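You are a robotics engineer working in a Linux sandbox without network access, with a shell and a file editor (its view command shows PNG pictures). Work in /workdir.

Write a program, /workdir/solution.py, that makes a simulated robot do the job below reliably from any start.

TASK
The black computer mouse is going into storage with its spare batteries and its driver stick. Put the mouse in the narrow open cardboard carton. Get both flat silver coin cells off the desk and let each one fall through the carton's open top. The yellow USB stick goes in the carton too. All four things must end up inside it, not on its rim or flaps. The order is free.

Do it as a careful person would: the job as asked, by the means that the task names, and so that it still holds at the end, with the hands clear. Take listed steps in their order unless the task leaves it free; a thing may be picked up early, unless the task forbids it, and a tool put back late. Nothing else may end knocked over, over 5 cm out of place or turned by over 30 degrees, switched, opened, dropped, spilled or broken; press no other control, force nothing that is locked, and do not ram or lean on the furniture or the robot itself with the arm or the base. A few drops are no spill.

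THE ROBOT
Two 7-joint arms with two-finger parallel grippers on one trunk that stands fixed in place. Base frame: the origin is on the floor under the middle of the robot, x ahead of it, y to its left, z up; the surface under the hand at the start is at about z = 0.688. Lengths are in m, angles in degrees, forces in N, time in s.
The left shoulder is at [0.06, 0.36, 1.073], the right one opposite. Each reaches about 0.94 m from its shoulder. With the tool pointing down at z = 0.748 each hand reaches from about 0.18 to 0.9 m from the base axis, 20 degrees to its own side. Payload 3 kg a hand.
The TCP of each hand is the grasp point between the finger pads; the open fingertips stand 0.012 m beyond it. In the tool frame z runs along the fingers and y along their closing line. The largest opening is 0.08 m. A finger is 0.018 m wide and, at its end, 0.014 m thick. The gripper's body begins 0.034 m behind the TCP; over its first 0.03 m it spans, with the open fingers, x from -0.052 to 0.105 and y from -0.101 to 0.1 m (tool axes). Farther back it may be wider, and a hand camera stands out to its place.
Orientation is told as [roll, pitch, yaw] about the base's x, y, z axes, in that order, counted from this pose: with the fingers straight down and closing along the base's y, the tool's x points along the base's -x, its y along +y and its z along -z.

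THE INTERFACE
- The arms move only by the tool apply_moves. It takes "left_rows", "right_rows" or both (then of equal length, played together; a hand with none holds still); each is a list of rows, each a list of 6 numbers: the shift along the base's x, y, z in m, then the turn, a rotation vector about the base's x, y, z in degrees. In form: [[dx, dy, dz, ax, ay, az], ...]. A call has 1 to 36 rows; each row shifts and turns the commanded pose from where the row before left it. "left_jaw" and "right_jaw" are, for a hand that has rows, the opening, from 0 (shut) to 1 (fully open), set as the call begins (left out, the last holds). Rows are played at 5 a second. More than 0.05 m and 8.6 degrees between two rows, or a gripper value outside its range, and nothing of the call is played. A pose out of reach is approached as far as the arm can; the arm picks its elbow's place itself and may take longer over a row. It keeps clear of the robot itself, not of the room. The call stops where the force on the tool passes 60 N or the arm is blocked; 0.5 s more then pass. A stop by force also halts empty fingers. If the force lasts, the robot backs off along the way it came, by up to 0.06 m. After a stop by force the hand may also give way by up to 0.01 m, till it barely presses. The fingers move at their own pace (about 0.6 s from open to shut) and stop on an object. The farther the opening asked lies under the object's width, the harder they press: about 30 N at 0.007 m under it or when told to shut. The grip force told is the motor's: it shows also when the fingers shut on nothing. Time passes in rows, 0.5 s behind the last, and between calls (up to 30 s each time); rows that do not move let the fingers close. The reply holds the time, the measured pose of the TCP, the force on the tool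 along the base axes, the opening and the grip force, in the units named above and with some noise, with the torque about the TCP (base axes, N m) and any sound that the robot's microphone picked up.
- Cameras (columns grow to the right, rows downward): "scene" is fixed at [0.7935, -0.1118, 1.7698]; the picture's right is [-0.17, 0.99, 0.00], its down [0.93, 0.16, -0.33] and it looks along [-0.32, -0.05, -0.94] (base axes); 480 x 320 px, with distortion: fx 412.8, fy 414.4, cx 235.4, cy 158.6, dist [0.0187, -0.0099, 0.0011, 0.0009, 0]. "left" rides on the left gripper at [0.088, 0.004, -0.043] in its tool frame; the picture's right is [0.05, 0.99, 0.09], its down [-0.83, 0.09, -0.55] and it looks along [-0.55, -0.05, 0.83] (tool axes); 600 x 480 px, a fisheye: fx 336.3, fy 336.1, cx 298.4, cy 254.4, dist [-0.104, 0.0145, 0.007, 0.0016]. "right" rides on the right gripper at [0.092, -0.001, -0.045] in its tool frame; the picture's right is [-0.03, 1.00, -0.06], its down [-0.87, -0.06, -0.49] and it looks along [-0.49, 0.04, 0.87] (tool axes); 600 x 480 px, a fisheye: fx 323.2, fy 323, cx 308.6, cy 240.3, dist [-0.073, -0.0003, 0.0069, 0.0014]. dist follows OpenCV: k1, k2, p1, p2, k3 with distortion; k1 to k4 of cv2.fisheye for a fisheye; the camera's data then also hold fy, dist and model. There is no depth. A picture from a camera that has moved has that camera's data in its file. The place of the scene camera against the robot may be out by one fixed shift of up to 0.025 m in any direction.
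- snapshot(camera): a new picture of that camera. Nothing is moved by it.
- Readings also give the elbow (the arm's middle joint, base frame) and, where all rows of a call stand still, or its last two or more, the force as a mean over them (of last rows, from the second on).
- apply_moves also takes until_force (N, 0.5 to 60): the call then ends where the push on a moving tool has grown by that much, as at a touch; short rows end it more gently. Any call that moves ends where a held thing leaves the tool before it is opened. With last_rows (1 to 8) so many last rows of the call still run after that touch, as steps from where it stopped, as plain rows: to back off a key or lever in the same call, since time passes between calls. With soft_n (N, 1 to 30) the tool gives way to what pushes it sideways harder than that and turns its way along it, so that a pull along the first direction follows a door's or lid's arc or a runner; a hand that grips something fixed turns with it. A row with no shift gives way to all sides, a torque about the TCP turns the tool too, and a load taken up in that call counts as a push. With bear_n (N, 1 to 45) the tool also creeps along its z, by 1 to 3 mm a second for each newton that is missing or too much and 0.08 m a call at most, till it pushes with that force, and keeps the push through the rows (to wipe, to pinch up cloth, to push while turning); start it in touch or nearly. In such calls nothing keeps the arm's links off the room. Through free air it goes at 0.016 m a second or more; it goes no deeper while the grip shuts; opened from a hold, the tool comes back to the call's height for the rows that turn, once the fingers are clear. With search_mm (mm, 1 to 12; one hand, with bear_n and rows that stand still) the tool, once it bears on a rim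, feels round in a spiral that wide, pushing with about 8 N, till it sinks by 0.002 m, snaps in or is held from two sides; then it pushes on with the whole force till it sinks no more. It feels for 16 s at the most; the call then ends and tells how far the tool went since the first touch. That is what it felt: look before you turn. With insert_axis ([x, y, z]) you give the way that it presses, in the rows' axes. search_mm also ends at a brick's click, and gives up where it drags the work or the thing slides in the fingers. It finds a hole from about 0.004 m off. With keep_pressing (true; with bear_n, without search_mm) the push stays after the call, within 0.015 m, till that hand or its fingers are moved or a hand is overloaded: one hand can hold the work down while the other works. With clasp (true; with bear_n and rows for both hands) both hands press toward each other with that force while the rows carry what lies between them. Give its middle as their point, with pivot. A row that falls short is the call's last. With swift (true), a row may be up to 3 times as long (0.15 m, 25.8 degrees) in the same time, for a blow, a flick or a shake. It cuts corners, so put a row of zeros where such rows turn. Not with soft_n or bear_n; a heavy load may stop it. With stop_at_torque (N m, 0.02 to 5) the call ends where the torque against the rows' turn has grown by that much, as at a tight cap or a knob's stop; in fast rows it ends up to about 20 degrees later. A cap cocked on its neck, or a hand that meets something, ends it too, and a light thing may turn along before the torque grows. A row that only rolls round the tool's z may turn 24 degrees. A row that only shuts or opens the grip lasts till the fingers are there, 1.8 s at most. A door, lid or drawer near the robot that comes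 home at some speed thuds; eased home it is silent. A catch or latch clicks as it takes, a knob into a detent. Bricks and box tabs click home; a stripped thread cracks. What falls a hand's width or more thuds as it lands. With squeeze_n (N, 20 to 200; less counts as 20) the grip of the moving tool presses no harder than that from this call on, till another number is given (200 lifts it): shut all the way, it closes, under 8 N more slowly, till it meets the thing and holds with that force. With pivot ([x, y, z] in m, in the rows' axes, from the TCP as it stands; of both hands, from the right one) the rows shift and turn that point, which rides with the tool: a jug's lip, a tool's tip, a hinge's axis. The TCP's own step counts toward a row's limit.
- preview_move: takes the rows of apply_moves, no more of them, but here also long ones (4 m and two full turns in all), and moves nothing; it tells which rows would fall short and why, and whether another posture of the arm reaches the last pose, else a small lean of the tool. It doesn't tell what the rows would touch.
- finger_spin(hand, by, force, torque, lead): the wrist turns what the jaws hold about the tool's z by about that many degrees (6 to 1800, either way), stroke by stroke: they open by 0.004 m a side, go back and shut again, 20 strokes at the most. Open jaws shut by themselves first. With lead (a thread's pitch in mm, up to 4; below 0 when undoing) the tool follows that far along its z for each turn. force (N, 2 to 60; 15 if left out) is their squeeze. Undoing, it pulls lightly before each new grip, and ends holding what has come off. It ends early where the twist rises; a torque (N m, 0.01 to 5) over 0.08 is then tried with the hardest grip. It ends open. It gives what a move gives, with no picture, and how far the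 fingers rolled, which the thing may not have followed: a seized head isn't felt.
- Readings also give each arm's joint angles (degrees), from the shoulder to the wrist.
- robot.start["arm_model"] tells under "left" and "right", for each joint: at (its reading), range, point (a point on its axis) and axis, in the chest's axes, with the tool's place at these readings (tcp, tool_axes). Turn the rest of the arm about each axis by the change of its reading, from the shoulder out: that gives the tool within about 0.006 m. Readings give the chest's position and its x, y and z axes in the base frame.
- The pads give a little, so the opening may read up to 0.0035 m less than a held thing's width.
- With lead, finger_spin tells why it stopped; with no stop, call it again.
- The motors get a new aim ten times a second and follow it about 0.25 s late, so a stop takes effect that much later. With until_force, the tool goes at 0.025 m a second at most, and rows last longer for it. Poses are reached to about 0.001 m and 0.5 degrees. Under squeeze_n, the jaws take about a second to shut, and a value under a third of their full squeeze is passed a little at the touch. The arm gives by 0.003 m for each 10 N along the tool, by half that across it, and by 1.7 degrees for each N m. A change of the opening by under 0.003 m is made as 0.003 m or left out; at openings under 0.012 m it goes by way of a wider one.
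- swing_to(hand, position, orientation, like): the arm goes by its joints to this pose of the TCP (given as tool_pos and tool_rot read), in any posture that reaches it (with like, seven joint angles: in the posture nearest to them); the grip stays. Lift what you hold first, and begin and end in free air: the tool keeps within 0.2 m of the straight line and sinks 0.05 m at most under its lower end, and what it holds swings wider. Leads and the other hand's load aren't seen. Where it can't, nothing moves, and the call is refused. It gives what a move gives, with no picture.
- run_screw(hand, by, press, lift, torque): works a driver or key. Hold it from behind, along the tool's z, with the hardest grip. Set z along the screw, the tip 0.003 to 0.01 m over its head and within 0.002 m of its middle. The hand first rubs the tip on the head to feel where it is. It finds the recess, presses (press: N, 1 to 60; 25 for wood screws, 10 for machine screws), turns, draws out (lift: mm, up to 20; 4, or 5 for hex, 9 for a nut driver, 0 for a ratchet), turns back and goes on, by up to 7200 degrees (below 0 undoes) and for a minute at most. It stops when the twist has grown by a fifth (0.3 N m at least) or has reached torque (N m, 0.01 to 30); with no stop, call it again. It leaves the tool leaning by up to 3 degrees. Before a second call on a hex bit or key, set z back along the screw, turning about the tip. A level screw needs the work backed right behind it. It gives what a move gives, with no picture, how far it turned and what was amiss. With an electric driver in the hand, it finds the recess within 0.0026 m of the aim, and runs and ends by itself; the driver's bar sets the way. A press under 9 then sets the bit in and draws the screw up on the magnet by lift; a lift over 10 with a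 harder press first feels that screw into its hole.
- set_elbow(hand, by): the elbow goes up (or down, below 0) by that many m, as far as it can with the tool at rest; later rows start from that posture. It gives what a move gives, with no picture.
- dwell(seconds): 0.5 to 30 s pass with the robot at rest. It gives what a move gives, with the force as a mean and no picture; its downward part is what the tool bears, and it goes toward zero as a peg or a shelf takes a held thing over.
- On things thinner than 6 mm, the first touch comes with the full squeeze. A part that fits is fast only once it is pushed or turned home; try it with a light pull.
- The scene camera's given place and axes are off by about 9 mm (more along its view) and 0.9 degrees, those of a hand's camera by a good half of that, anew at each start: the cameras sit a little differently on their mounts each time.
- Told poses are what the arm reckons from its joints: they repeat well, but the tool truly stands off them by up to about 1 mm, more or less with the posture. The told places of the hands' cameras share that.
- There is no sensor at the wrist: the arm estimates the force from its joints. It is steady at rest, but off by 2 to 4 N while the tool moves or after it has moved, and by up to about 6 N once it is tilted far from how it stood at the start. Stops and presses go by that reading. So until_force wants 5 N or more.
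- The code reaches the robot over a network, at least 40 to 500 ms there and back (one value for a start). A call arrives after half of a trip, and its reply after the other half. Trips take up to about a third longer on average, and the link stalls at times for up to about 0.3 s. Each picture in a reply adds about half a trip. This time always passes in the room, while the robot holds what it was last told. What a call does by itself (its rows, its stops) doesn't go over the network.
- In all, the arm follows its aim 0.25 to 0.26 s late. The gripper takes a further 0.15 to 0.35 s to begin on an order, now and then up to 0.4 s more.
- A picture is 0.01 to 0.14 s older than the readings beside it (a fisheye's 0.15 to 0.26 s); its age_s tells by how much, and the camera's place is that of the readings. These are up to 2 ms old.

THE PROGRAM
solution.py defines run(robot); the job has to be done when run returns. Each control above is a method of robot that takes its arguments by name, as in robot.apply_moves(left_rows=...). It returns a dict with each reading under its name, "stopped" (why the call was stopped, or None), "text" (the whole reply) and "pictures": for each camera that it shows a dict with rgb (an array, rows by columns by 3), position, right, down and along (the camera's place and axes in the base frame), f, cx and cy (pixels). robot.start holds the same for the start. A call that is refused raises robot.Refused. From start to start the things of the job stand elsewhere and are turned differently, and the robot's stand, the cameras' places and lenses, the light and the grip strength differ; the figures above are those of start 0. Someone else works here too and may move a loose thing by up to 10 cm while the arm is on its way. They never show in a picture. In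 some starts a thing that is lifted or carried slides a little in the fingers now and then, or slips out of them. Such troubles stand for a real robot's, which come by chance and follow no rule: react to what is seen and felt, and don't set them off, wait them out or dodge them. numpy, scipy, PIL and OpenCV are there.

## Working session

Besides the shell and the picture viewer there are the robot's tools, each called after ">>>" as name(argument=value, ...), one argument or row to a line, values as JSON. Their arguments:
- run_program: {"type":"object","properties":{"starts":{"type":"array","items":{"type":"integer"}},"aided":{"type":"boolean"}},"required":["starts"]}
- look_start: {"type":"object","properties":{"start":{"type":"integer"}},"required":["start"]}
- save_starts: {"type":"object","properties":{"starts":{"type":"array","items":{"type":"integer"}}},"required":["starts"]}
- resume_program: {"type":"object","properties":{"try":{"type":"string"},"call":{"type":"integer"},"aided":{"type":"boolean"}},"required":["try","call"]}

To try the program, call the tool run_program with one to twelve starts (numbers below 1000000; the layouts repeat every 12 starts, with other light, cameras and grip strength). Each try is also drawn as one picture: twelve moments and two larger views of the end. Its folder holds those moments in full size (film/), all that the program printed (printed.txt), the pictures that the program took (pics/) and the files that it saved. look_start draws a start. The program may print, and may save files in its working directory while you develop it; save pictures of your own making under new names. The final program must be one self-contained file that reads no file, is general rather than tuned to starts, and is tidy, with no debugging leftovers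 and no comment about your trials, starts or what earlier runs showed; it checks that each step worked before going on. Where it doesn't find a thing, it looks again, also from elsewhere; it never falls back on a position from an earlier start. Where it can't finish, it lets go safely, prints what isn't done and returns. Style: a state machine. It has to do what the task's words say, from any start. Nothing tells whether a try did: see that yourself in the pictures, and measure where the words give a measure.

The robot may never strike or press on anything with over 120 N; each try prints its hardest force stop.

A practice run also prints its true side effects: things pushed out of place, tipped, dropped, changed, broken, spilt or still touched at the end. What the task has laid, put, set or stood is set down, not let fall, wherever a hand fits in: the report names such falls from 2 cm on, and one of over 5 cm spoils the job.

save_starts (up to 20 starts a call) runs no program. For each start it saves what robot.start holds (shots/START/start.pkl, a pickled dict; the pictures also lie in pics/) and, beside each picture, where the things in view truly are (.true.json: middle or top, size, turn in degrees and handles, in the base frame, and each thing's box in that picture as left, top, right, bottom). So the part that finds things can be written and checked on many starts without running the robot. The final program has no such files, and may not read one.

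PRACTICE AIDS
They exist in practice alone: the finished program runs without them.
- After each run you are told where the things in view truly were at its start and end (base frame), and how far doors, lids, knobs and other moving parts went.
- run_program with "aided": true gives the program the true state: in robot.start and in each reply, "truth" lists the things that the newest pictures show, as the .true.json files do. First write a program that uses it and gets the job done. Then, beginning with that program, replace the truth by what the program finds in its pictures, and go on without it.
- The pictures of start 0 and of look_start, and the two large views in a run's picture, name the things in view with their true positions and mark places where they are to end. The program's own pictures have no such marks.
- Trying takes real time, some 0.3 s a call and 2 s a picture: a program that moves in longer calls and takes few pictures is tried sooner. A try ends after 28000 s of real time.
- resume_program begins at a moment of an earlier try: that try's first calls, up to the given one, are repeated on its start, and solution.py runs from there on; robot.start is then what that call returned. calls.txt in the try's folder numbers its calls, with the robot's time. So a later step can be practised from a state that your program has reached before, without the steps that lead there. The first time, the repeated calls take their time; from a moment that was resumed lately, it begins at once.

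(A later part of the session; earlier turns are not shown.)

```bash
cd /workdir && cat dev/src/28_find.py dev/src/40_hand.py
```

```text
# ---------------------------------------------------------------- finding the loose things

def blend(views, grid, measure):
    """The mean of a measure over the views that show each grid point; near views count most."""
    total, weights = 0, 1e-6
    for view in views:
        rgb, seen = view.colours(grid)
        seen = cv2.erode(seen.astype(np.uint8), np.ones((5, 5), np.uint8))
        weight = (seen / ((grid - view.pose.p) ** 2).sum(2) ** 2).astype(np.float32)[..., None]
        total, weights = total + weight * np.atleast_3d(measure(rgb / view.white)), weights + weight
    return total / weights


def edge_field(rgb, faint=0.012):
    """Edge directions as doubled angles (cosine, sine), about 1 long at a clear edge; then lightness."""
    image = cv2.GaussianBlur(np.sqrt(rgb + 0.03), (0, 0), 1.0)
    along_x, along_y = np.gradient(image, axis=(0, 1))
    size = (along_x ** 2 + along_y ** 2).sum(2) + faint ** 2
    return np.dstack([(along_x ** 2 - along_y ** 2).sum(2) / size, (2 * along_x * along_y).sum(2) / size,
                      image.mean(2)])


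def fine_detail(rgb):
    """From 0 to 1: whether there is a fine pattern, such as print."""
    grey = np.sqrt(rgb.mean(2, dtype=np.float32) + 0.05)
    detail = (cv2.GaussianBlur(grey, (0, 0), 0.8) - cv2.GaussianBlur(grey, (0, 0), 1.6)) ** 2
    return cv2.GaussianBlur(detail / (detail + 0.015 ** 2), (0, 0), 1.5)


def yellowness(rgb):
    red, green, blue = cv2.split(cv2.GaussianBlur(rgb, (0, 0), 0.7))
    return (np.minimum(red, green) - blue - 0.3 * np.abs(red - green)) / ((red + green) / 2 + 0.15)


def outline_match(field, ring, cell):
    """How well the edges follow a closed level outline when it is centred on each grid point."""
    reach = int(np.abs(ring).max() / cell) + 2
    tangent = unit(np.roll(ring, -1, 0) - np.roll(ring, 1, 0))
    kernel = np.zeros((2 * reach + 1, 2 * reach + 1, 2), np.float32)
    doubled = np.c_[tangent[:, 1] ** 2 - tangent[:, 0] ** 2, -2 * tangent[:, 0] * tangent[:, 1]]
    np.add.at(kernel, tuple(np.round(ring[:, :2] / cell + reach).astype(int).T), doubled / len(ring))
    return sum(cv2.filter2D(field[..., k], -1, kernel[..., k], borderType=cv2.BORDER_CONSTANT) for k in (0, 1))


def peaks(score, spacing, least):
    """Indices of the local maxima over a threshold, best first."""
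    found = np.argwhere((score == ndimage.maximum_filter(score, spacing)) & (score > least))
    return [tuple(index) for index in found[np.argsort(-score[tuple(found.T)])]]


def changed_places(views, earlier, grid):
    """Places where a palm-sized patch looks different than it did from the same viewpoints, the clearest first."""
    total, count, near = 0, 0, np.ones((5, 5), np.uint8)
    for view in views:
        twin = min(earlier, key=lambda other: np.linalg.norm(other.pose.p - view.pose.p))
        (now, seen_now), (then, seen_then) = view.colours(grid), twin.colours(grid)
        now, then = (np.log(cv2.GaussianBlur(rgb.mean(2), (0, 0), 1.2) + 0.006)
                     for rgb in (now / view.white, then / twin.white))
        seen = cv2.erode((seen_now & seen_then).astype(np.uint8), near)
        change = np.maximum(now - cv2.dilate(then, near), cv2.erode(then, near) - now)
        total, count = total + seen * np.clip(change / 0.3, 0, 1), count + seen
    return [grid[index] for index in peaks(cv2.GaussianBlur(total / np.maximum(count, 3), (0, 0), 9), 20, 0.4)]


class LooseThing(Shape):
    """Something to be packed. Each kind has its way to be found in pictures and to be sighted from close by."""

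    @classmethod
    def find_faint(cls, views, centre, half, desk, scale):
        """Looks harder, where one is known to lie."""
        return cls.find(views, centre, half, desk, scale)


class Cell(LooseThing):
    """A coin cell lying flat."""

    NAME, WIDTH, HEIGHT = "coin cell", 0.0187, 0.0028
    FROM_AFAR, FROM_CLOSE, IF_EXPECTED = 0.55, 0.72, 0.57       # the least scores that count as a sighting
    GRIP_RANGE = (0.0145, 0.021)
    SEARCH_AREA = ([0.6, 0.1], 0.5)
    RING = np.array([level(a) for a in range(0, 360, 3)]) * WIDTH / 2
    SKIN = np.vstack([RING[::10], RING[::10] + HEIGHT * Z])

    @classmethod
    def find_rims(cls, views, centre, half, desk, scale):
        """Round edges of the right size at the desk's level, each with a score."""
        grid = plane_grid(centre, half, 0.001, desk + 0.002)
        field = blend(views, grid, edge_field)
        score = np.max([outline_match(field, cls.RING * scale * k, 0.001) for k in (0.95, 1.03)], 0)
        score = cv2.GaussianBlur(score, (0, 0), 0.7)
        return [(cls(Pose(grid[index]).at_height(desk), scale), float(score[index]))
                for index in peaks(score, 15, 0.5)]

    @classmethod
    def find(cls, views, centre, half, desk, scale):
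        """Those of the rims that enclose a light and fairly plain face."""
        found = []
        for cell, score in cls.find_rims(views, centre, half, desk, scale):
            face = blend(views, plane_grid(cell.pose.p, 0.012, 0.001, desk + 0.002), edge_field)
            inner_edges = outline_match(face, 0.55 * cls.RING * scale, 0.001)[12, 12]
            if inner_edges < score - 0.12 and face[8:17, 8:17, 2].mean() > 0.36:
                found.append((cell, score))
        return found

    def sighted(self, view):
        """The cell as a close view shows it, or None if it is gone."""
        found = self.find_rims([view], self.pose.p, 0.022, self.pose.p[2], self.scale)
        return found[0][0] if found else None


class Stick(LooseThing):
    """The USB stick: x runs along it from the middle of its yellow body; its plug may be at either end."""

    NAME, LENGTH, WIDTH, HEIGHT = "USB stick", 0.0375, 0.0167, 0.0075
    FROM_AFAR, FROM_CLOSE, IF_EXPECTED = 0.4, 0.58, 0.35
    GRIP_RANGE = (0.004, 0.056)
    SEARCH_AREA = ([0.6, 0.1], 0.5)
    BODY = box_edges((-LENGTH / 2, -WIDTH / 2, 0), (LENGTH / 2, WIDTH / 2, HEIGHT))
    SKIN = np.vstack([BODY, box_edges((-0.031, -0.006, 0.001), (0.031, 0.006, 0.006))])

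    @classmethod
    def find(cls, views, centre, half, desk, scale):
        """Yellow rectangles of the right size at the desk's level, each with a score."""
        grid = plane_grid(centre, half, 0.001, desk + 0.6 * cls.HEIGHT * scale)
        value = blend(views, grid, yellowness)[..., 0]
        strongest = cv2.dilate(value, np.ones((13, 13), np.uint8))
        yellow = ((value > 0.55 * strongest) & (strongest > 0.25)).astype(np.uint8)
        yellow = cv2.morphologyEx(yellow, cv2.MORPH_CLOSE, np.ones((7, 7), np.uint8))
        size, found = np.array([cls.LENGTH, cls.WIDTH]) * scale + 0.002, []
        for contour in cv2.findContours(yellow, cv2.RETR_EXTERNAL, cv2.CHAIN_APPROX_SIMPLE)[0]:
            corners = grid[0, 0, :2] + 0.001 * cv2.boxPoints(cv2.minAreaRect(contour))[:, ::-1]
            short, long = sorted(np.diff(corners[:3], axis=0), key=np.linalg.norm)
            sides = np.linalg.norm([long, short], axis=1)
            filled = 1e-6 * cv2.contourArea(cv2.convexHull(contour)) / (sides.prod() + 1e-6)
            score = float(filled - np.linalg.norm(sides - size) / 0.025)
            found.append((cls(Pose([*corners.mean(0), desk], turn(Z, heading(long))), scale), score))
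        return found

    def sighted(self, view):
        """The stick if a close view shows yellow all along both of its sides, or None."""
        middle = np.array([0, 0, self.HEIGHT / 2])
        rgb, seen = view.colours(self.place(middle + 0.75 * (self.BODY - middle)).reshape(9, 4, 3))
        yellow = yellowness(rgb / view.white) > 0.15
        log("   stick yellow", round((yellow & seen).sum() / max(seen.sum(), 1), 2), seen.sum())
        return self if (yellow & seen).sum() >= 0.5 * seen.sum() else None


class Buttons(Shape):
    """The tops of the mouse's two buttons, in the mouse's frame. Their sides are the only upright faces to grip."""

    REAR, FRONT = 0.018, 0.05
    CORNERS = np.array([(REAR, 0.0034, 0.029), (REAR, 0.025, 0.029), (FRONT, 0.025, 0.0205), (FRONT, 0.0034, 0.0205)])

    def outline(self, view):
        stops = np.linspace(self.CORNERS, np.roll(self.CORNERS, -1, 0), 3)
        pieces = np.stack([stops[:-1], stops[1:]], 2).reshape(-1, 2, 3)
        return np.vstack([pieces, pieces * [1, -1, 1]]) if self.own(view.pose.p)[2] > 0.05 else pieces[:0]


class Mouse(LooseThing):
    """A dome on a flat sole: x runs to its nose, z up from the sole."""

    NAME, PLAIN_BLACK = "mouse", True
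    FROM_AFAR, FROM_CLOSE, IF_EXPECTED = 0.49, 0.52, 0.38
    GRIP_RANGE = (0.045, 0.067)
    SEARCH_AREA = ([0.6, -0.15], 0.7)
    # how it may lie, and how loosely that fixes its pose: on its sole or on its back
    RESTS = ((Pose(), 0), (Pose(0.034 * Z, turn(Y, 11) @ turn(X, 180)), 0.3))
    KEYBOARD = 0.029            # how much higher it lies if it has fallen on the keys
    # x, half width and height of its cross sections
    SECTIONS = np.array([(-55, 1.5, 5), (-47, 20, 21), (-42, 26, 28), (-37, 30, 32), (-29, 33.7, 35.5),
                         (-20, 35, 37), (-8, 34.3, 36), (4, 32.3, 33.5), (22, 29, 28), (38, 25.6, 22),
                         (46, 21, 18), (55, 1.5, 4)]) / 1000
    SKIN = np.array(
        [(x, y * np.cos(a), z * np.sin(a)) for x, y, z in SECTIONS for a in np.linspace(0, np.pi, 17)]
        + [(x, y, z) for x, z in ((0.018, 0.029), (0.05, 0.019), (0.05, 0.016)) for y in (-0.0255, 0.0255)])

    @property
    def overturned(self):
        return self.pose.R[2, 2] < 0

    def outline(self, view):
        return self.silhouette(self.own(view.pose.p), 40)

    @classmethod
    def silhouette(cls, eye, count):
        """Short pieces clockwise along the contour that the eye sees, all in the mouse's own frame."""
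        rays = cls.SKIN - eye
        ahead = unit(rays.mean(0))
        across = np.linalg.svd(ahead[None])[2][1]
        flat = rays @ np.c_[across, np.cross(ahead, across)] / np.maximum(rays @ ahead, 0.005)[:, None]
        ring = cls.SKIN[ConvexHull(flat).vertices]
        ring = np.vstack([ring, ring[:1]])
        length = np.r_[0, np.cumsum(np.linalg.norm(np.diff(ring, axis=0), axis=1))]
        stops = (np.linspace(0, length[-1], count, endpoint=False) + [[-0.004], [0], [0.004]]) % length[-1]
        before, here, after = np.stack([np.interp(stops, length, column) for column in ring.T], 2)
        return np.stack([here - (after - before) / 2, here + (after - before) / 2], 1)

    def blemish(self, views):
        """How far the pictures' colours within its outline are from plain black."""
        marks = []
        for view in views:
            ring = self.outline(view).mean(1)
            rgb, seen = view.colours(self.place(np.linspace(ring.mean(0), ring, 21)[4:18]))
            shade = np.sqrt(rgb / view.white + 0.03)
            if seen.all(0).any():
                marks.append(np.mean((4 * np.abs(np.diff(shade, 2, axis=0)) + np.maximum(shade[1:-1] - 0.6, 0))[:, seen.all(0)]))
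        return float(np.mean(marks)) if marks else 1.0

    @classmethod
    def find(cls, views, centre, half, desk, scale):
        """Plain black domes of the right outline, each with a score; overturned ones are tried last."""
        found = []
        for rest, looseness in cls.RESTS:
            found += cls.find_resting(views, centre, half, Pose(desk * Z + scale * rest.p, rest.R), looseness, scale)
            if any(score > 0.62 for _, score in found):
                break
        return found

    @classmethod
    def find_resting(cls, views, centre, half, rest, looseness, scale):
        """Those that have about the height and the tilt of the resting pose."""
        cell, headings, scores = 0.0025, range(0, 360, 10), []
        grid = plane_grid(centre, half, cell, rest.out(0.004 * Z)[2] + 0.002)
        field = cv2.GaussianBlur(blend(views, grid, lambda rgb: edge_field(rgb, 0.025)), (0, 0), 0.8)
        busy = 0.5 * np.hypot(field[..., 0], field[..., 1]) + np.maximum(field[..., 2] - 0.5, 0)
        for yaw in headings:
            ring = cls.silhouette(10 * Z, 160).mean(1) @ turn(Z, yaw).T * scale
            inside = cv2.fillConvexPoly(np.zeros((61, 61), np.float32),
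                                        np.round(30 + 0.8 * ring[:, 1::-1] / cell).astype(np.int32), 1)
            scores.append(outline_match(field, ring, cell) - cv2.filter2D(busy, -1, inside / inside.sum()))
        for index in peaks(np.max(scores, 0), 15, 0.03)[:8]:
            place, yaw = grid[index], headings[int(np.argmax([score[index] for score in scores]))]
            near = sorted((v for v in views if v.sees(place)), key=lambda v: np.linalg.norm(v.pose.p - place))[:4]
            guesses = [cls(Pose(place * [1, 1, 0], turn(Z, yaw + flip)) @ rest, scale) for flip in (0, 180)]
            fits = [guess.settled(near, looseness, (8, 5, 3, 2)) for guess in guesses]
            best = max(fits, key=lambda fit: edge_support(fit, near))
            yield best, edge_support(best, near) - 0.5 * best.blemish(near) - 0.04 * looseness

    @classmethod
    def find_faint(cls, views, centre, half, desk, scale):
        """Tries every way of lying in a small square, for a mouse whose outline is partly lost against black."""
        shifts = plane_grid((0, 0), half, 0.003, 0).reshape(-1, 3)
        maps = []
        for view in views:
            edges = cv2.GaussianBlur(edge_field(view.lifted / view.white, 0.008)[..., :2], (0, 0), 0.8)
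            marks = np.maximum(fine_detail(view.rgb / view.white), (view.rgb / view.white).min(2))
            maps.append(np.dstack([edges, marks]) * view.valid[..., None])
        for (rest, looseness), raised in itertools.product(cls.RESTS, (False, True)):
            place, rated = [*centre[:2], desk] + scale * (rest.p + raised * cls.KEYBOARD * Z), []
            for yaw in range(0, 360, 10):
                mouse = cls(Pose(place, turn(Z, yaw) @ rest.R), scale)
                score = sum(mouse.match(view, features, shifts) for view, features in zip(views, maps))
                rated.append((score.max(), mouse.carried(Pose(shifts[score.argmax()]))))
            for _, mouse in sorted(rated, key=lambda pair: -pair[0])[:3]:
                mouse = mouse.settled(views, looseness + 0.25 * raised, (3, 2))
                yield mouse, mouse.likeness(views) - 0.03 * raised

    def match(self, view, features, shifts):
        """For each shift: how well a picture's edges follow its lines, less the fine or pale marks on its back."""
        ring, buttons = self.outline(view), Buttons(self.pose, self.scale).outline(view)
        pieces = self.place(np.vstack([ring, buttons]))
        u, v = unit(np.diff(view.project(pieces), axis=1)[:, 0]).T
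        edges = bilinear(features, view.project(pieces.mean(1) + shifts[:, None]))
        along = edges[..., 0] * (u * u - v * v) - edges[..., 1] * 2 * u * v
        back = ring[ring[:, 0, 0] < Buttons.REAR].mean(1)
        back = back.mean(0) + np.vstack([0.85 * (back[::2] - back.mean(0)), 0.5 * (back[::4] - back.mean(0))])
        marks = bilinear(features, view.project(self.place(back) + shifts[:, None]))[..., 2]
        return np.average(along, 1, [1] * len(ring) + [1.5] * len(buttons)) - 0.7 * marks.mean(1)

    def settled(self, views, looseness, reaches):
        """Fitted to the pictures. Its height and its tilt may change the more, the looser they are."""
        return fit_shape(self, views, [0.008, 0.008, 0.0005 + 0.008 * looseness, *[0.002 + 0.15 * looseness] * 2,
                                       0.15, 0.01], reaches)

    def likeness(self, views):
        """How well its outline, its buttons and its plain black show in the pictures."""
        buttons = 0 if self.overturned else edge_support(Buttons(self.pose, self.scale), views) - 0.35
        return edge_support(self, views) + 0.4 * buttons - 0.8 * self.blemish(views)

    def sighted(self, view):
        """The mouse as a close view shows it, or None if it is gone."""
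        sigma = [0.004, 0.004, 0.0005, 0.002, 0.002, 0.05, 0.002]
        fit = max((fit_shape(self, [view], sigma, reaches) for reaches in ((14, 9, 5, 3), (5, 3))),
                  key=lambda fit: edge_support(fit, [view]))
        log("   track", fit.pose.p, round(heading(fit.pose.R[:, 0]), 1), round(edge_support(fit, [view]), 2), round(fit.blemish([view]), 2))
        return fit if edge_support(fit, [view]) > 0.4 else None

# ---------------------------------------------------------------- moving the hands

class Setback(Exception):
    """A step did not work out as planned."""


class Blocked(Setback):
    """Something stands in a hand's way."""


def rows_between(start, end, speed):
    """Rows for a straight move that starts and ends softly."""
    step = start.step_to(end)
    size = max(np.linalg.norm(step[:3]) / (speed / 5), np.linalg.norm(step[3:]) / min(8, 3 + 30 * speed), 0.1)
    count = int(np.ceil(size + 2 * min(1, size)))
    pace = np.minimum(np.minimum(np.arange(count) + 1, count - np.arange(count)), 3)
    return np.outer(pace / pace.sum(), step)


class Hand:
    """One arm with its gripper. Both hands share the dict of latest readings."""

    def __init__(self, name, robot, readings):
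        self.name, self.robot, self.readings = name, robot, readings
        chest = Pose(readings["chest position"], np.transpose(readings["chest axes"]))
        self.arm = Kinematics(readings["arm_model"][name], chest)
        self.side = float(np.sign(self.arm.shoulder[1]))
        self.lens = self.pose.inverse() @ self.view(readings).pose
        self.load = None            # the held thing, placed in the tool frame
        self.lost = None            # a thing that has slipped out, where it left the fingers
        self.way_back = []          # poses that lead back to free air, the nearest last

    def reading(self, key):
        return np.array(self.readings[f"{self.name}_{key}"], float)

    @property
    def pose(self):
        lean = Rotation.from_euler("xyz", self.reading("tool_rot"), degrees=True)
        return Pose(self.reading("tool_pos"), lean.as_matrix() @ TOOL_DOWN)

    @property
    def width(self):
        return float(self.reading("width"))

    @property
    def posture(self):
        return self.reading("joint angles")

    def view(self, reply):
        return View(self.name, reply["pictures"][self.name], self.pose, self.width)

    def boxes(self, opening=None):
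        """The bare hand at that opening; without one, the hand as it is now, with its load."""
        boxes = hand_boxes(self.width if opening is None else opening, self.lens.p)
        if opening is None and self.load:
            return np.vstack([boxes, [(self.load.points.min(0), self.load.points.max(0))]])
        return boxes

    @property
    def points(self):
        """Points on the arm, the hand and its load."""
        centres, radii = self.arm.links(self.posture[None])
        balls = centres[0] + radii[:, None] * unit(list(itertools.product((-1, 0, 1), repeat=3)))[:, None]
        return np.vstack([balls.reshape(-1, 3)] + [self.pose.out(box_edges(*box)) for box in self.boxes()])

    def call(self, control, **arguments):
        """Runs one of the robot's controls and gives the reason why it stopped, if it did."""
        try:
            self.readings.update(getattr(self.robot, control)(**arguments))
        except self.robot.Refused as refusal:
            return f"refused: {refusal}"
        self.check_grip()
        return self.readings["stopped"]

    def check_grip(self):
        if not self.load:
            return
        gone = "left the tool" in (self.readings["stopped"] or "")
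        if gone or self.width < 0.6 * self.load.GRIP_RANGE[0] * self.load.scale:
            self.lost, self.load = self.load.carried(self.pose), None
            raise Setback(f"the {self.lost.NAME} slipped out of the fingers")

    def check_arrival(self, target, stopped, tolerance=0.004):
        step = self.pose.step_to(target)
        if np.linalg.norm(step[:3]) > tolerance or np.linalg.norm(step[3:]) > 750 * tolerance:
            raise Blocked(f"the {self.name} hand fell short of its aim ({stopped or 'out of reach'})")

    def play(self, rows, opening=None, **options):
        if opening is not None:
            options[f"{self.name}_jaw"] = float(np.clip(opening / MAX_OPENING, 0, 1))
        for first in range(0, len(rows), 36):
            options[f"{self.name}_rows"] = np.asarray(rows[first:first + 36]).tolist()
            stopped = self.call("apply_moves", **options)
            if stopped:
                return stopped
        return None

    def move(self, target, speed=0.2, opening=None, **options):
        return self.play(np.vstack([rows_between(self.pose, target, speed), np.zeros(6)]), opening, **options)

    def reach(self, target, speed, opening=None, **options):
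        self.check_arrival(target, self.move(target, speed, opening, **options))

    def follow(self, poses, speed, opening=None, **options):
        """Leaves free air through these poses and remembers the way back."""
        for pose in poses:
            self.way_back.append(self.pose)
            self.reach(pose, speed, opening, **options)

    def swing_along(self, postures, target):
        """Swings through a chain of postures to the target; a piece that is refused is done in rows."""
        for posture, pose in zip(postures[1:], self.arm.poses(postures)[1:-1] + [target]):
            lean = Rotation.from_matrix(pose.R @ TOOL_DOWN).as_euler("xyz", degrees=True)
            stopped = self.call("swing_to", hand=self.name, position=pose.p.tolist(), orientation=lean.tolist(),
                                like=posture.tolist())
            if stopped and stopped.startswith("refused"):
                stopped = self.move(pose)
            self.check_arrival(pose, stopped, 0.004 if pose is target else 0.03)

    def back_out(self):
        """Returns to free air along the way that it came."""
        path = [self.pose] + [pose for pose in reversed(self.way_back) if pose.p[2] > self.pose.p[2] + 0.002]
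        if path[1:]:
            self.play(np.vstack([rows_between(a, b, np.clip(1.5 * np.linalg.norm(b.p - a.p), 0.04, 0.15))
                                 for a, b in zip(path, path[1:])]))
        self.way_back = []

    def set_opening(self, opening, **options):
        self.play(np.zeros((6, 6)), opening, **options)

    def grip(self, thing, squeeze):
        """Shuts on a thing and checks the hold by the opening."""
        opening = self.width
        self.set_opening(0, squeeze_n=squeeze)
        if not thing.GRIP_RANGE[0] < self.width / thing.scale < thing.GRIP_RANGE[1]:
            self.set_opening(opening)
            raise Setback(f"the {self.name} hand missed the {thing.NAME}")
        self.load = thing.carried(self.pose.inverse())

    def let_go(self, opening):
        self.load = None
        self.set_opening(opening)

    def put_down(self, depth):
        """Lowers the load till it touches, by that much at most, lets go and gives it as it then lies."""
        self.way_back.append(self.pose)
        self.move(self.pose.shifted(-depth * Z), 0.02, until_force=5)
        thing = self.load.carried(self.pose)
        self.let_go(min(self.width + 0.02, MAX_OPENING))
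        self.back_out()
        return thing
```

```bash
cd /workdir && cat dev/src/20_carton.py; cat dev/data.py
```

```text
# ---------------------------------------------------------------- fitting shapes to edges

def desk_height(cloud):
    """The lowest well-filled level of the point cloud above the floor."""
    z = np.sort(cloud[cloud[:, 2] > 0.4, 2])
    if len(z) < 30:
        return None
    count = np.searchsorted(z, z + 0.003) - np.searchsorted(z, z - 0.003)
    height = z[np.argmax(count >= 0.3 * count.max())]
    for _ in range(8):
        height = z[np.abs(z - height) < 0.0025].mean()
    return float(height)


def find_edges(view, pieces, reach, plain_black):
    """Looks across short 3-D line pieces (n, 2, 3) for an edge within so many pixels.

    Gives the edge's pixel place, its normal, its offset and a strength from 0 to 1.
    Round a thing that is plain black, an edge counts the less the more goes on at its inner side."""
    t = np.linspace(0.08, 0.92, 9)[None, :, None]
    uv = view.project(pieces[:, :1] * (1 - t) + pieces[:, 1:] * t)
    normal = unit(uv[:, -1] - uv[:, 0])[:, ::-1] * [1, -1]
    offsets = np.arange(-reach - 2 - 3 * plain_black, reach + 2.1, 0.5)
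    probe = uv[:, :, None] + offsets[:, None] * normal[:, None, None]
    profile = np.sqrt(bilinear(view.lifted if plain_black else view.rgb, probe) + np.float32(10))
    steps = profile[:, :, 3:] - profile[:, :, :-3]
    slope = np.linalg.norm(steps.mean(1), axis=2)
    clutter = 0.6 * steps.var(1).sum(2)[:, 1:-1]
    before, here, after = slope[:, :-2], slope[:, 1:-1], slope[:, 2:]
    if plain_black:
        clutter[:, 5:] += np.maximum.accumulate(here ** 2, axis=1)[:, :-5]
    at = offsets[1:-4] + 0.75
    strength = here ** 2 / (here ** 2 + 0.2 ** 2 + clutter) * ((here >= before) & (here > after))
    best = (strength * here ** 0.3 * np.exp(-0.5 * (at / (0.7 * reach)) ** 2)).argmax(1)
    before, here, after, strength = (a[np.arange(len(best)), best] for a in (before, here, after, strength))
    offset = at[best] + np.clip(0.25 * (after - before) / (2 * here - before - after + 1e-9), -0.5, 0.5)
    seen = bilinear(view.valid, uv).min(1) > 0.99
    return uv[:, 4] + offset[:, None] * normal, normal, offset, strength * seen


def fit_shape(shape, views, sigma, reaches):
    """Moves a shape till its outlines lie on edges in all views.

    sigma tells how far its place, its turn (radians) and its scale may be off."""
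    sigma = np.asarray(sigma, float)

    def moved(x):
        return type(shape)(shape.pose.nudged(x * sigma), shape.scale + x[6] * sigma[6])

    x = np.zeros(7)
    for reach in reaches:
        now, targets = moved(x), []
        for view in views:
            pieces = now.outline(view)
            if len(pieces):
                uv, normal, _, strength = find_edges(view, now.place(pieces), reach, shape.PLAIN_BLACK)
                targets.append((view, pieces.mean(1), uv, normal, strength))

        def residuals(y):
            trial, parts = moved(y), [y]
            for view, middles, uv, normal, strength in targets:
                miss = ((view.project(trial.place(middles)) - uv) * normal).sum(1)
                parts.append(strength * miss / np.sqrt(1 + (miss / (0.4 * reach)) ** 2))
            return np.concatenate(parts)

        x = least_squares(residuals, x, method="lm", max_nfev=60).x
    return moved(x)


def edge_support(shape, views, pixels=1.2):
    """The share of a shape's visible outline that lies on edges."""
    total, count = 0.0, 0
    for view in views:
        pieces = shape.place(shape.outline(view))
        pieces = pieces[view.sees(pieces).all(1)]
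        if len(pieces):
            _, _, offset, strength = find_edges(view, pieces, 3, shape.PLAIN_BLACK)
            slack = pixels + 0.25 / np.linalg.norm(pieces[:, 0] - view.pose.p, axis=1)
            total += (strength * (np.abs(offset) < slack)).sum()
            count += len(pieces)
    return total / max(count, 12)


class Shape:
    """A rigid thing of known proportions, at a pose and a scale."""

    PLAIN_BLACK = False

    def __init__(self, pose, scale):
        self.pose, self.scale = pose, scale

    def place(self, points):
        return self.pose.out(np.asarray(points, float) * self.scale)

    def own(self, points):
        return self.pose.into(points) / self.scale

    def carried(self, frame):
        """The same shape with its pose taken from within the frame to the outside."""
        return type(self)(frame @ self.pose, self.scale)

    @property
    def points(self):
        return self.place(self.SKIN)


# ---------------------------------------------------------------- the carton

class Carton(Shape):
    """An open box: x runs along it, the lid stands up at +y, a small flap leans in at each end."""

    HALF_LENGTH, HALF_WIDTH, RIM = 0.069, 0.0343, 0.113
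    FLAP = (0.048, 0.028, 0.1375)       # top corner of an end flap
    LID = (0.069, 0.0432, 0.178)        # top corner of the lid
    TUCK = (0.051, 0.033, 0.192)        # top corner of the lid's tongue

    @classmethod
    def sheets(cls):
        """The card as parallelograms, each a corner and two sides."""
        a, b, h = cls.HALF_LENGTH, cls.HALF_WIDTH, cls.RIM
        (fx, fy, fz), (_, ly, lz), (tx, ty, tz) = cls.FLAP, cls.LID, cls.TUCK
        sheets = [[(-a, b, h), (2 * a, 0, 0), (0, ly - b, lz - h)],
                  [(-tx, ly, lz), (2 * tx, 0, 0), (0, ty - ly, tz - lz)]]
        for side in (-1, 1):
            sheets += [[(-a, side * b, 0), (2 * a, 0, 0), (0, 0, h)],
                       [(side * a, -b, 0), (0, 2 * b, 0), (0, 0, h)],
                       [(side * a, -fy, h), (0, 2 * fy, 0), (side * (fx - a), 0, fz - h)]]
        return np.array(sheets, float)

    @classmethod
    def edges(cls):
        """The free edges and folds of the card, cut into short pieces."""
        lines = {}
        for number, (o, u, v) in enumerate(cls.sheets()):
            sides = [(o + v, o + u + v), (o, o + v), (o + u, o + u + v)] + ([(o, o + u)] if number != 1 else [])
            lines.update({tuple(np.round(p + q, 4)): (p, q) for p, q in sides})
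        pieces = []
        for p, q in lines.values():
            stops = np.linspace(p, q, 1 + max(1, round(np.linalg.norm(q - p) / 0.024)))
            pieces += zip(stops[:-1], stops[1:])
        return np.array(pieces)

    @classmethod
    def hides_own(cls, eye, points):
        """Whether card lies between the eye and each point, all in the carton's own frame."""
        o, u, v = cls.sheets().transpose(1, 0, 2)
        to_sheet = np.linalg.inv(np.stack([u, v, unit(np.cross(u, v))], 2))
        near = np.einsum("sij,nsj->nsi", to_sheet, points[:, None] - o)
        far = np.einsum("sij,sj->si", to_sheet, eye - o)
        crosses = (near[..., 2] * far[:, 2] < 0) & (np.abs(near[..., 2]) > 0.001)
        share = near[..., 2:] / np.where(crosses, near[..., 2] - far[:, 2], 1)[..., None]
        at = (near + share * (far - near))[..., :2]
        return (crosses & (np.abs(at - 0.5) < 0.51).all(2)).any(1)

    def outline(self, view):
        return CARTON_EDGES[~self.hides_own(self.own(view.pose.p), CARTON_EDGES.mean(1))]

    def surface(self, spacing):
        points = []
        for o, u, v in self.sheets():
            i, j = (np.linspace(0, 1, 2 + int(np.linalg.norm(side) / spacing)) for side in (u, v))
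            points.append((o + i[:, None, None] * u + j[:, None] * v).reshape(-1, 3))
        return self.place(np.vstack(points))

    def covers(self, points, margin=0.0):
        """Whether points lie over the carton's footprint."""
        half = np.array([self.HALF_LENGTH, self.HALF_WIDTH]) * self.scale + margin
        return (np.abs(self.pose.into(points)[..., :2]) < half).all(-1)

    def outward(self, point):
        """The outward normal of the wall that faces a point."""
        local = self.own(point)[:2]
        axis = np.argmax(np.abs(local) - (self.HALF_LENGTH, self.HALF_WIDTH))
        return self.pose.R[:, axis] * (1 if local[axis] > 0 else -1)

    @property
    def points(self):
        return self.place(CARTON_EDGES.reshape(-1, 3))

    @property
    def screen(self):
        """Points whose hull hides the carton in a picture, but not what lies right at its foot."""
        points = CARTON_EDGES.reshape(-1, 3)
        return self.place(points * np.where(points[:, 2:] < 0.8 * self.RIM, [0.92, 0.84, 1], 1))

    @property
    def top(self):
        return self.pose.p[2] + self.TUCK[2] * self.scale + 0.003


CARTON_EDGES = Carton.edges()


def straight_edge_maps(view, z, directions):
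    """The view from straight above: for each direction, where a long light edge runs that way."""
    drop = view.pose.p[2] - z
    cell = drop / 260
    grid = plane_grid(view.pose.p + 0.5 * drop * view.pose.R[:, 2], 1.6 * drop, cell, z)
    rgb, seen = view.colours(grid)
    seen = cv2.erode(seen.astype(np.uint8), np.ones((7, 7), np.uint8))
    image = cv2.GaussianBlur(np.sqrt(rgb + np.float32(10)), (0, 0), 0.9)
    grey, tint = image.mean(2), image[..., 0] - image[..., 2]
    along_x, along_y = np.gradient(np.dstack([grey, 0.6 * tint]), axis=(0, 1))
    size = np.sqrt((along_x ** 2 + along_y ** 2).sum(2) + np.float32(0.04 ** 2))
    bright = float(np.percentile(grey[seen > 0], 85)) if seen.any() else 1.0
    light = np.clip((cv2.medianBlur(grey, 5) / bright - 0.45) / 0.2, 0, 1)
    weight = (seen * cv2.dilate(light, np.ones((5, 5), np.uint8)) / size)[..., None]
    along_x, along_y = along_x * weight, along_y * weight
    maps = {}
    for direction in directions:
        c, s, _ = map(float, level(direction))
        kernel = np.zeros((29, 29), np.float32)
        for step in np.linspace(-14, 14, 113):
            kernel[round(14 + step * c), round(14 + step * s)] += 1 / 113
        line = cv2.filter2D(cv2.addWeighted(along_y, c, along_x, -s, 0), -1, kernel) ** 2
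        line = cv2.dilate(line[..., 0] + line[..., 1], np.ones((5, 5), np.uint8))
        maps[direction] = cv2.GaussianBlur(line, (0, 0), 1.2)[::2, ::2].copy()
    dark = cv2.blur((1 - light) * seen, (7, 7))[::2, ::2].copy()
    return maps, dark, grid[0, 0, :2], 2 * cell


def carton_probes():
    """Points on the carton's level edges: (side that shows it, point, direction or None for dark, weight)."""
    (fx, _, fz), (_, ly, lz), (_, ty, tz) = Carton.FLAP, Carton.LID, Carton.TUCK
    a, b, h = Carton.HALF_LENGTH, Carton.HALF_WIDTH, Carton.RIM
    probes = []
    for end in (-a, a):
        for side, y, z, weight in (("any", ly, lz, 1), ("any", ty, tz, 1), ("front", -b, h, 1), ("front", -b, 0, 0.5),
                                   ("back", b, h, 1.5), ("back", b, 0, 1)):
            probes += [(side, (0.42 * end, y, z), 0, weight), (side, (1.6 * end, y, z), 0, -0.6 * weight)]
        probes += [("any", (np.sign(end) * fx, 0, fz), 90, 0.7), ("any", (end, 0, h), 90, 0.7),
                   ("any", (end, 0, 0), 90, 0.4), ("any", (0.7 * end, (b + ly) / 2, (h + lz) / 2), None, -1)]
    return probes


def carton_guesses(views, z, centre, half, scales, count):
    """The best places and headings for the carton's level edges, by search on a grid."""
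    cell, headings, probes = 0.005, range(0, 360, 5), carton_probes()
    grid = plane_grid(centre, half, cell, z)
    score = np.zeros((len(scales), len(headings)) + grid.shape[:2], np.float32)
    for view in views:
        eye = view.pose.p
        if eye[2] < z + Carton.TUCK[2] * max(scales) + 0.02:
            continue
        maps, dark, origin, map_cell = straight_edge_maps(view, z + Carton.RIM, range(0, 180, 5))
        for j, yaw in enumerate(headings):
            R = turn(Z, yaw)
            behind = (eye - grid) @ R[:, 1] > 0.08
            for i, scale in enumerate(scales):
                sums = {"any": 0, "front": 0, "back": 0}
                for side, point, direction, weight in probes:
                    first = grid[0, 0] + scale * R @ point
                    zoom = (eye[2] - z - Carton.RIM) / (eye[2] - first[2])
                    row, col = (eye[:2] + zoom * (first - eye)[:2] - origin) / map_cell
                    k = zoom * cell / map_cell
                    source = dark if direction is None else maps[(yaw + direction) % 180]
                    sums[side] += weight * cv2.warpAffine(source, np.array([[k, 0, col], [0, k, row]]), behind.shape,
                                                          flags=cv2.INTER_LINEAR | cv2.WARP_INVERSE_MAP)
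                score[i, j] += sums["any"] + np.where(behind, sums["back"], sums["front"])
    best_scale, score = score.argmax(0), score.max(0)
    peaks = np.argwhere(score == ndimage.maximum_filter(score, 3, mode="wrap"))
    peaks = peaks[np.argsort(-score[tuple(peaks.T)])[:count]]
    return [Carton(Pose(grid[row, col], turn(Z, headings[j])), scales[best_scale[j, row, col]]) for j, row, col in peaks]


def refine_carton(carton, views, scale_sigma, reaches=(6, 4, 3, 2)):
    return fit_shape(carton, views, [0.01, 0.01, 0.0006, 0.006, 0.006, 0.1, scale_sigma], reaches)


def prominence(carton, views):
    """By how much the carton's outline fits the views better in its place than just beside it."""
    beside = [Carton(carton.pose @ Pose(0.012 * level(way)), carton.scale) for way in range(45, 360, 90)]
    return edge_support(carton, views, 1.5) - np.mean([edge_support(other, views, 1.5) for other in beside])


def find_carton(views, z, centre, half, scales=(0.94, 1.0, 1.06, 1.12, 1.18, 1.24)):
    """The carton that fits the views best within a square, or None if nothing fits clearly."""
    near = sorted(views, key=lambda view: gap(view.pose.p, centre))[:5]
    scale_sigma = 0.02 if len(scales) > 1 else 0.002
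    guesses = carton_guesses(near, z, centre, half, scales, 200)
    guesses.sort(key=lambda guess: -edge_support(guess, near, 2.5))
    best = max((refine_carton(guess, near, scale_sigma) for guess in guesses[:12]),
               key=lambda fit: edge_support(fit, near))
    twins = [Carton(best.pose @ Pose(R=turn(Z, yaw)), best.scale) for yaw in (0, 180)]
    best = max((refine_carton(twin, views, scale_sigma) for twin in twins), key=lambda fit: edge_support(fit, views))
    log("   carton found", round(edge_support(best, views), 2), round(prominence(best, views), 2), best.place([0, .0047, .0965]), round(heading(best.pose.R[:, 0])))
    return best if prominence(best, views) > 0.21 else None


import pickle,sys,time,glob,os
sys.path.insert(0,'/workdir/dev')
import sol
sol.log=lambda *a:None
from sol import *
from mont import mont
np.set_printoptions(precision=4,suppress=True,linewidth=200)
def toolpose(r,h): return Pose(r[h+'_tool_pos'],Rotation.from_euler('xyz',r[h+'_tool_rot'],degrees=True).as_matrix()@TOOL_DOWN)
def load(s):
    sh=pickle.load(open(f'/workdir/runs/004_start{s}/shots.pkl','rb'))
    return [View(h,p,toolpose(r,h),r[h+'_width']) for h,p,r,t in sh],{t['name']:t for x in sh for t in x[3]}
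def cached(s):
    S,V,T=pickle.load(open(f'/workdir/dev/cache/{s}.pkl','rb'))
    for v in V: v.white=v._white()
    return S,V,T
def carton_err(c,T):
    t=T['open game pad carton']; ctr=c.place([0,0.0047,0.0965])
    return np.round((ctr-t['centre'])*1e3,1),round(wrap(heading(c.pose.R[:,0])-t['yaw']),1),round(c.scale-t['size'][2]/.193,3),round(np.degrees(np.arccos(c.pose.R[2,2])),1),t['tilt']
def draw(v,shape,k=2,pad=20,size=None):
    im=cv2.resize(v.rgb[:,:,::-1],None,fx=k,fy=k,interpolation=cv2.INTER_CUBIC)
    uv=(v.project(shape.place(shape.outline(v)))+.5)*k-.5
    for a,b in uv: cv2.line(im,tuple(np.round((a*.7+b*.3)*8).astype(int)),tuple(np.round((a*.3+b*.7)*8).astype(int)),(0,255,0),1,cv2.LINE_AA,3)
    lo=np.clip(uv.reshape(-1,2).min(0)-pad,0,[im.shape[1]-20,im.shape[0]-20]).astype(int); hi=np.maximum((uv.reshape(-1,2).max(0)+pad).astype(int),lo+20)
    im=im[lo[1]:hi[1],lo[0]:hi[0]]
    if size: f=size/max(im.shape[:2]); im=cv2.resize(im,None,fx=f,fy=f,interpolation=cv2.INTER_AREA)
    return im
def runviews(run,S=None):
    sh=pickle.load(open(f'/workdir/runs/{run}/shots.pkl','rb')); out=[]
    for h,p,r,t in sh:
        if h=='scene': out.append(None); continue
        v=View(h,p,toolpose(r,h),r[h+'_width']); v.r=r; v.T={x['name']:x for x in t or []}
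        out.append(S.correct(v) if S else v)
    return out
def gam(im,g=.55): return ((im/255.)**g*255).astype(np.uint8)
def true_mouse(t): return Mouse(Pose(np.r_[t['centre'][:2],t['foot_top_z'][0]],turn(Z,t['yaw']+90)),t['size'][1]/.11)
def kin(s):
    st=pickle.load(open(f'/workdir/shots/{s}/start.pkl','rb'))
    return {h:Kinematics(st['arm_model'][h],Pose(st['chest position'],np.transpose(st['chest axes']))) for h in HANDS}

def true_carton(t):
    sc=t['size'][0]/.139; R=turn(Z,t['yaw'])
    return Carton(Pose(np.r_[t['centre'][:2],t['foot_top_z'][0]]-R[:,1]*.0047*sc,R),sc*1.005)

def runstate(run):
    st=pickle.load(open(f'/workdir/runs/{run}/state.pkl','rb')); S=Survey(); S.mount=st['mount']
    st['carton']=Carton(Pose(*st['carton'][:2]),st['carton'][2]); return st,runviews(run,S)
def crop(v,pts,size=300,pad=10,g=.6):
    uv=v.project(pts); lo=np.clip(uv.min(0)-pad,0,[580,460]).astype(int); hi=np.maximum((uv.max(0)+pad).astype(int),lo+20)
    im=gam(v.rgb[lo[1]:hi[1],lo[0]:hi[0],::-1],g); f=size/max(im.shape[:2]); return cv2.resize(im,None,fx=f,fy=f,interpolation=cv2.INTER_CUBIC)
def true_small(t,s,desk):
    if 'cell' in t['name']: return Cell(Pose(np.r_[t['centre'][:2],desk]),s)
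    R=turn(Z,t['yaw']+90); return Stick(Pose(np.r_[t['centre'][:2],desk]+R[:,0]*.0065*s,R),s)

def offline_place(run):
    st,V=runstate(run); s=int(run.split('start')[1])
    class R: start=pickle.load(open(f'/workdir/shots/{s%12}/start.pkl','rb')); Refused=KeyError
    W=Workplace(R); W.survey=Survey(); W.desk=st['desk']
    for v in V[:10]: W.survey.add(v,W.desk)
    W.survey.adjust(); W.carton=st['carton']; W.clutter=st['clutter']; W.tall_clutter=st['tall']; W.edge=near_edge(W.survey.views,W.desk); W.furniture=monitor_points(W.survey.views,W.desk,W.carton.scale)
    return W,V
```

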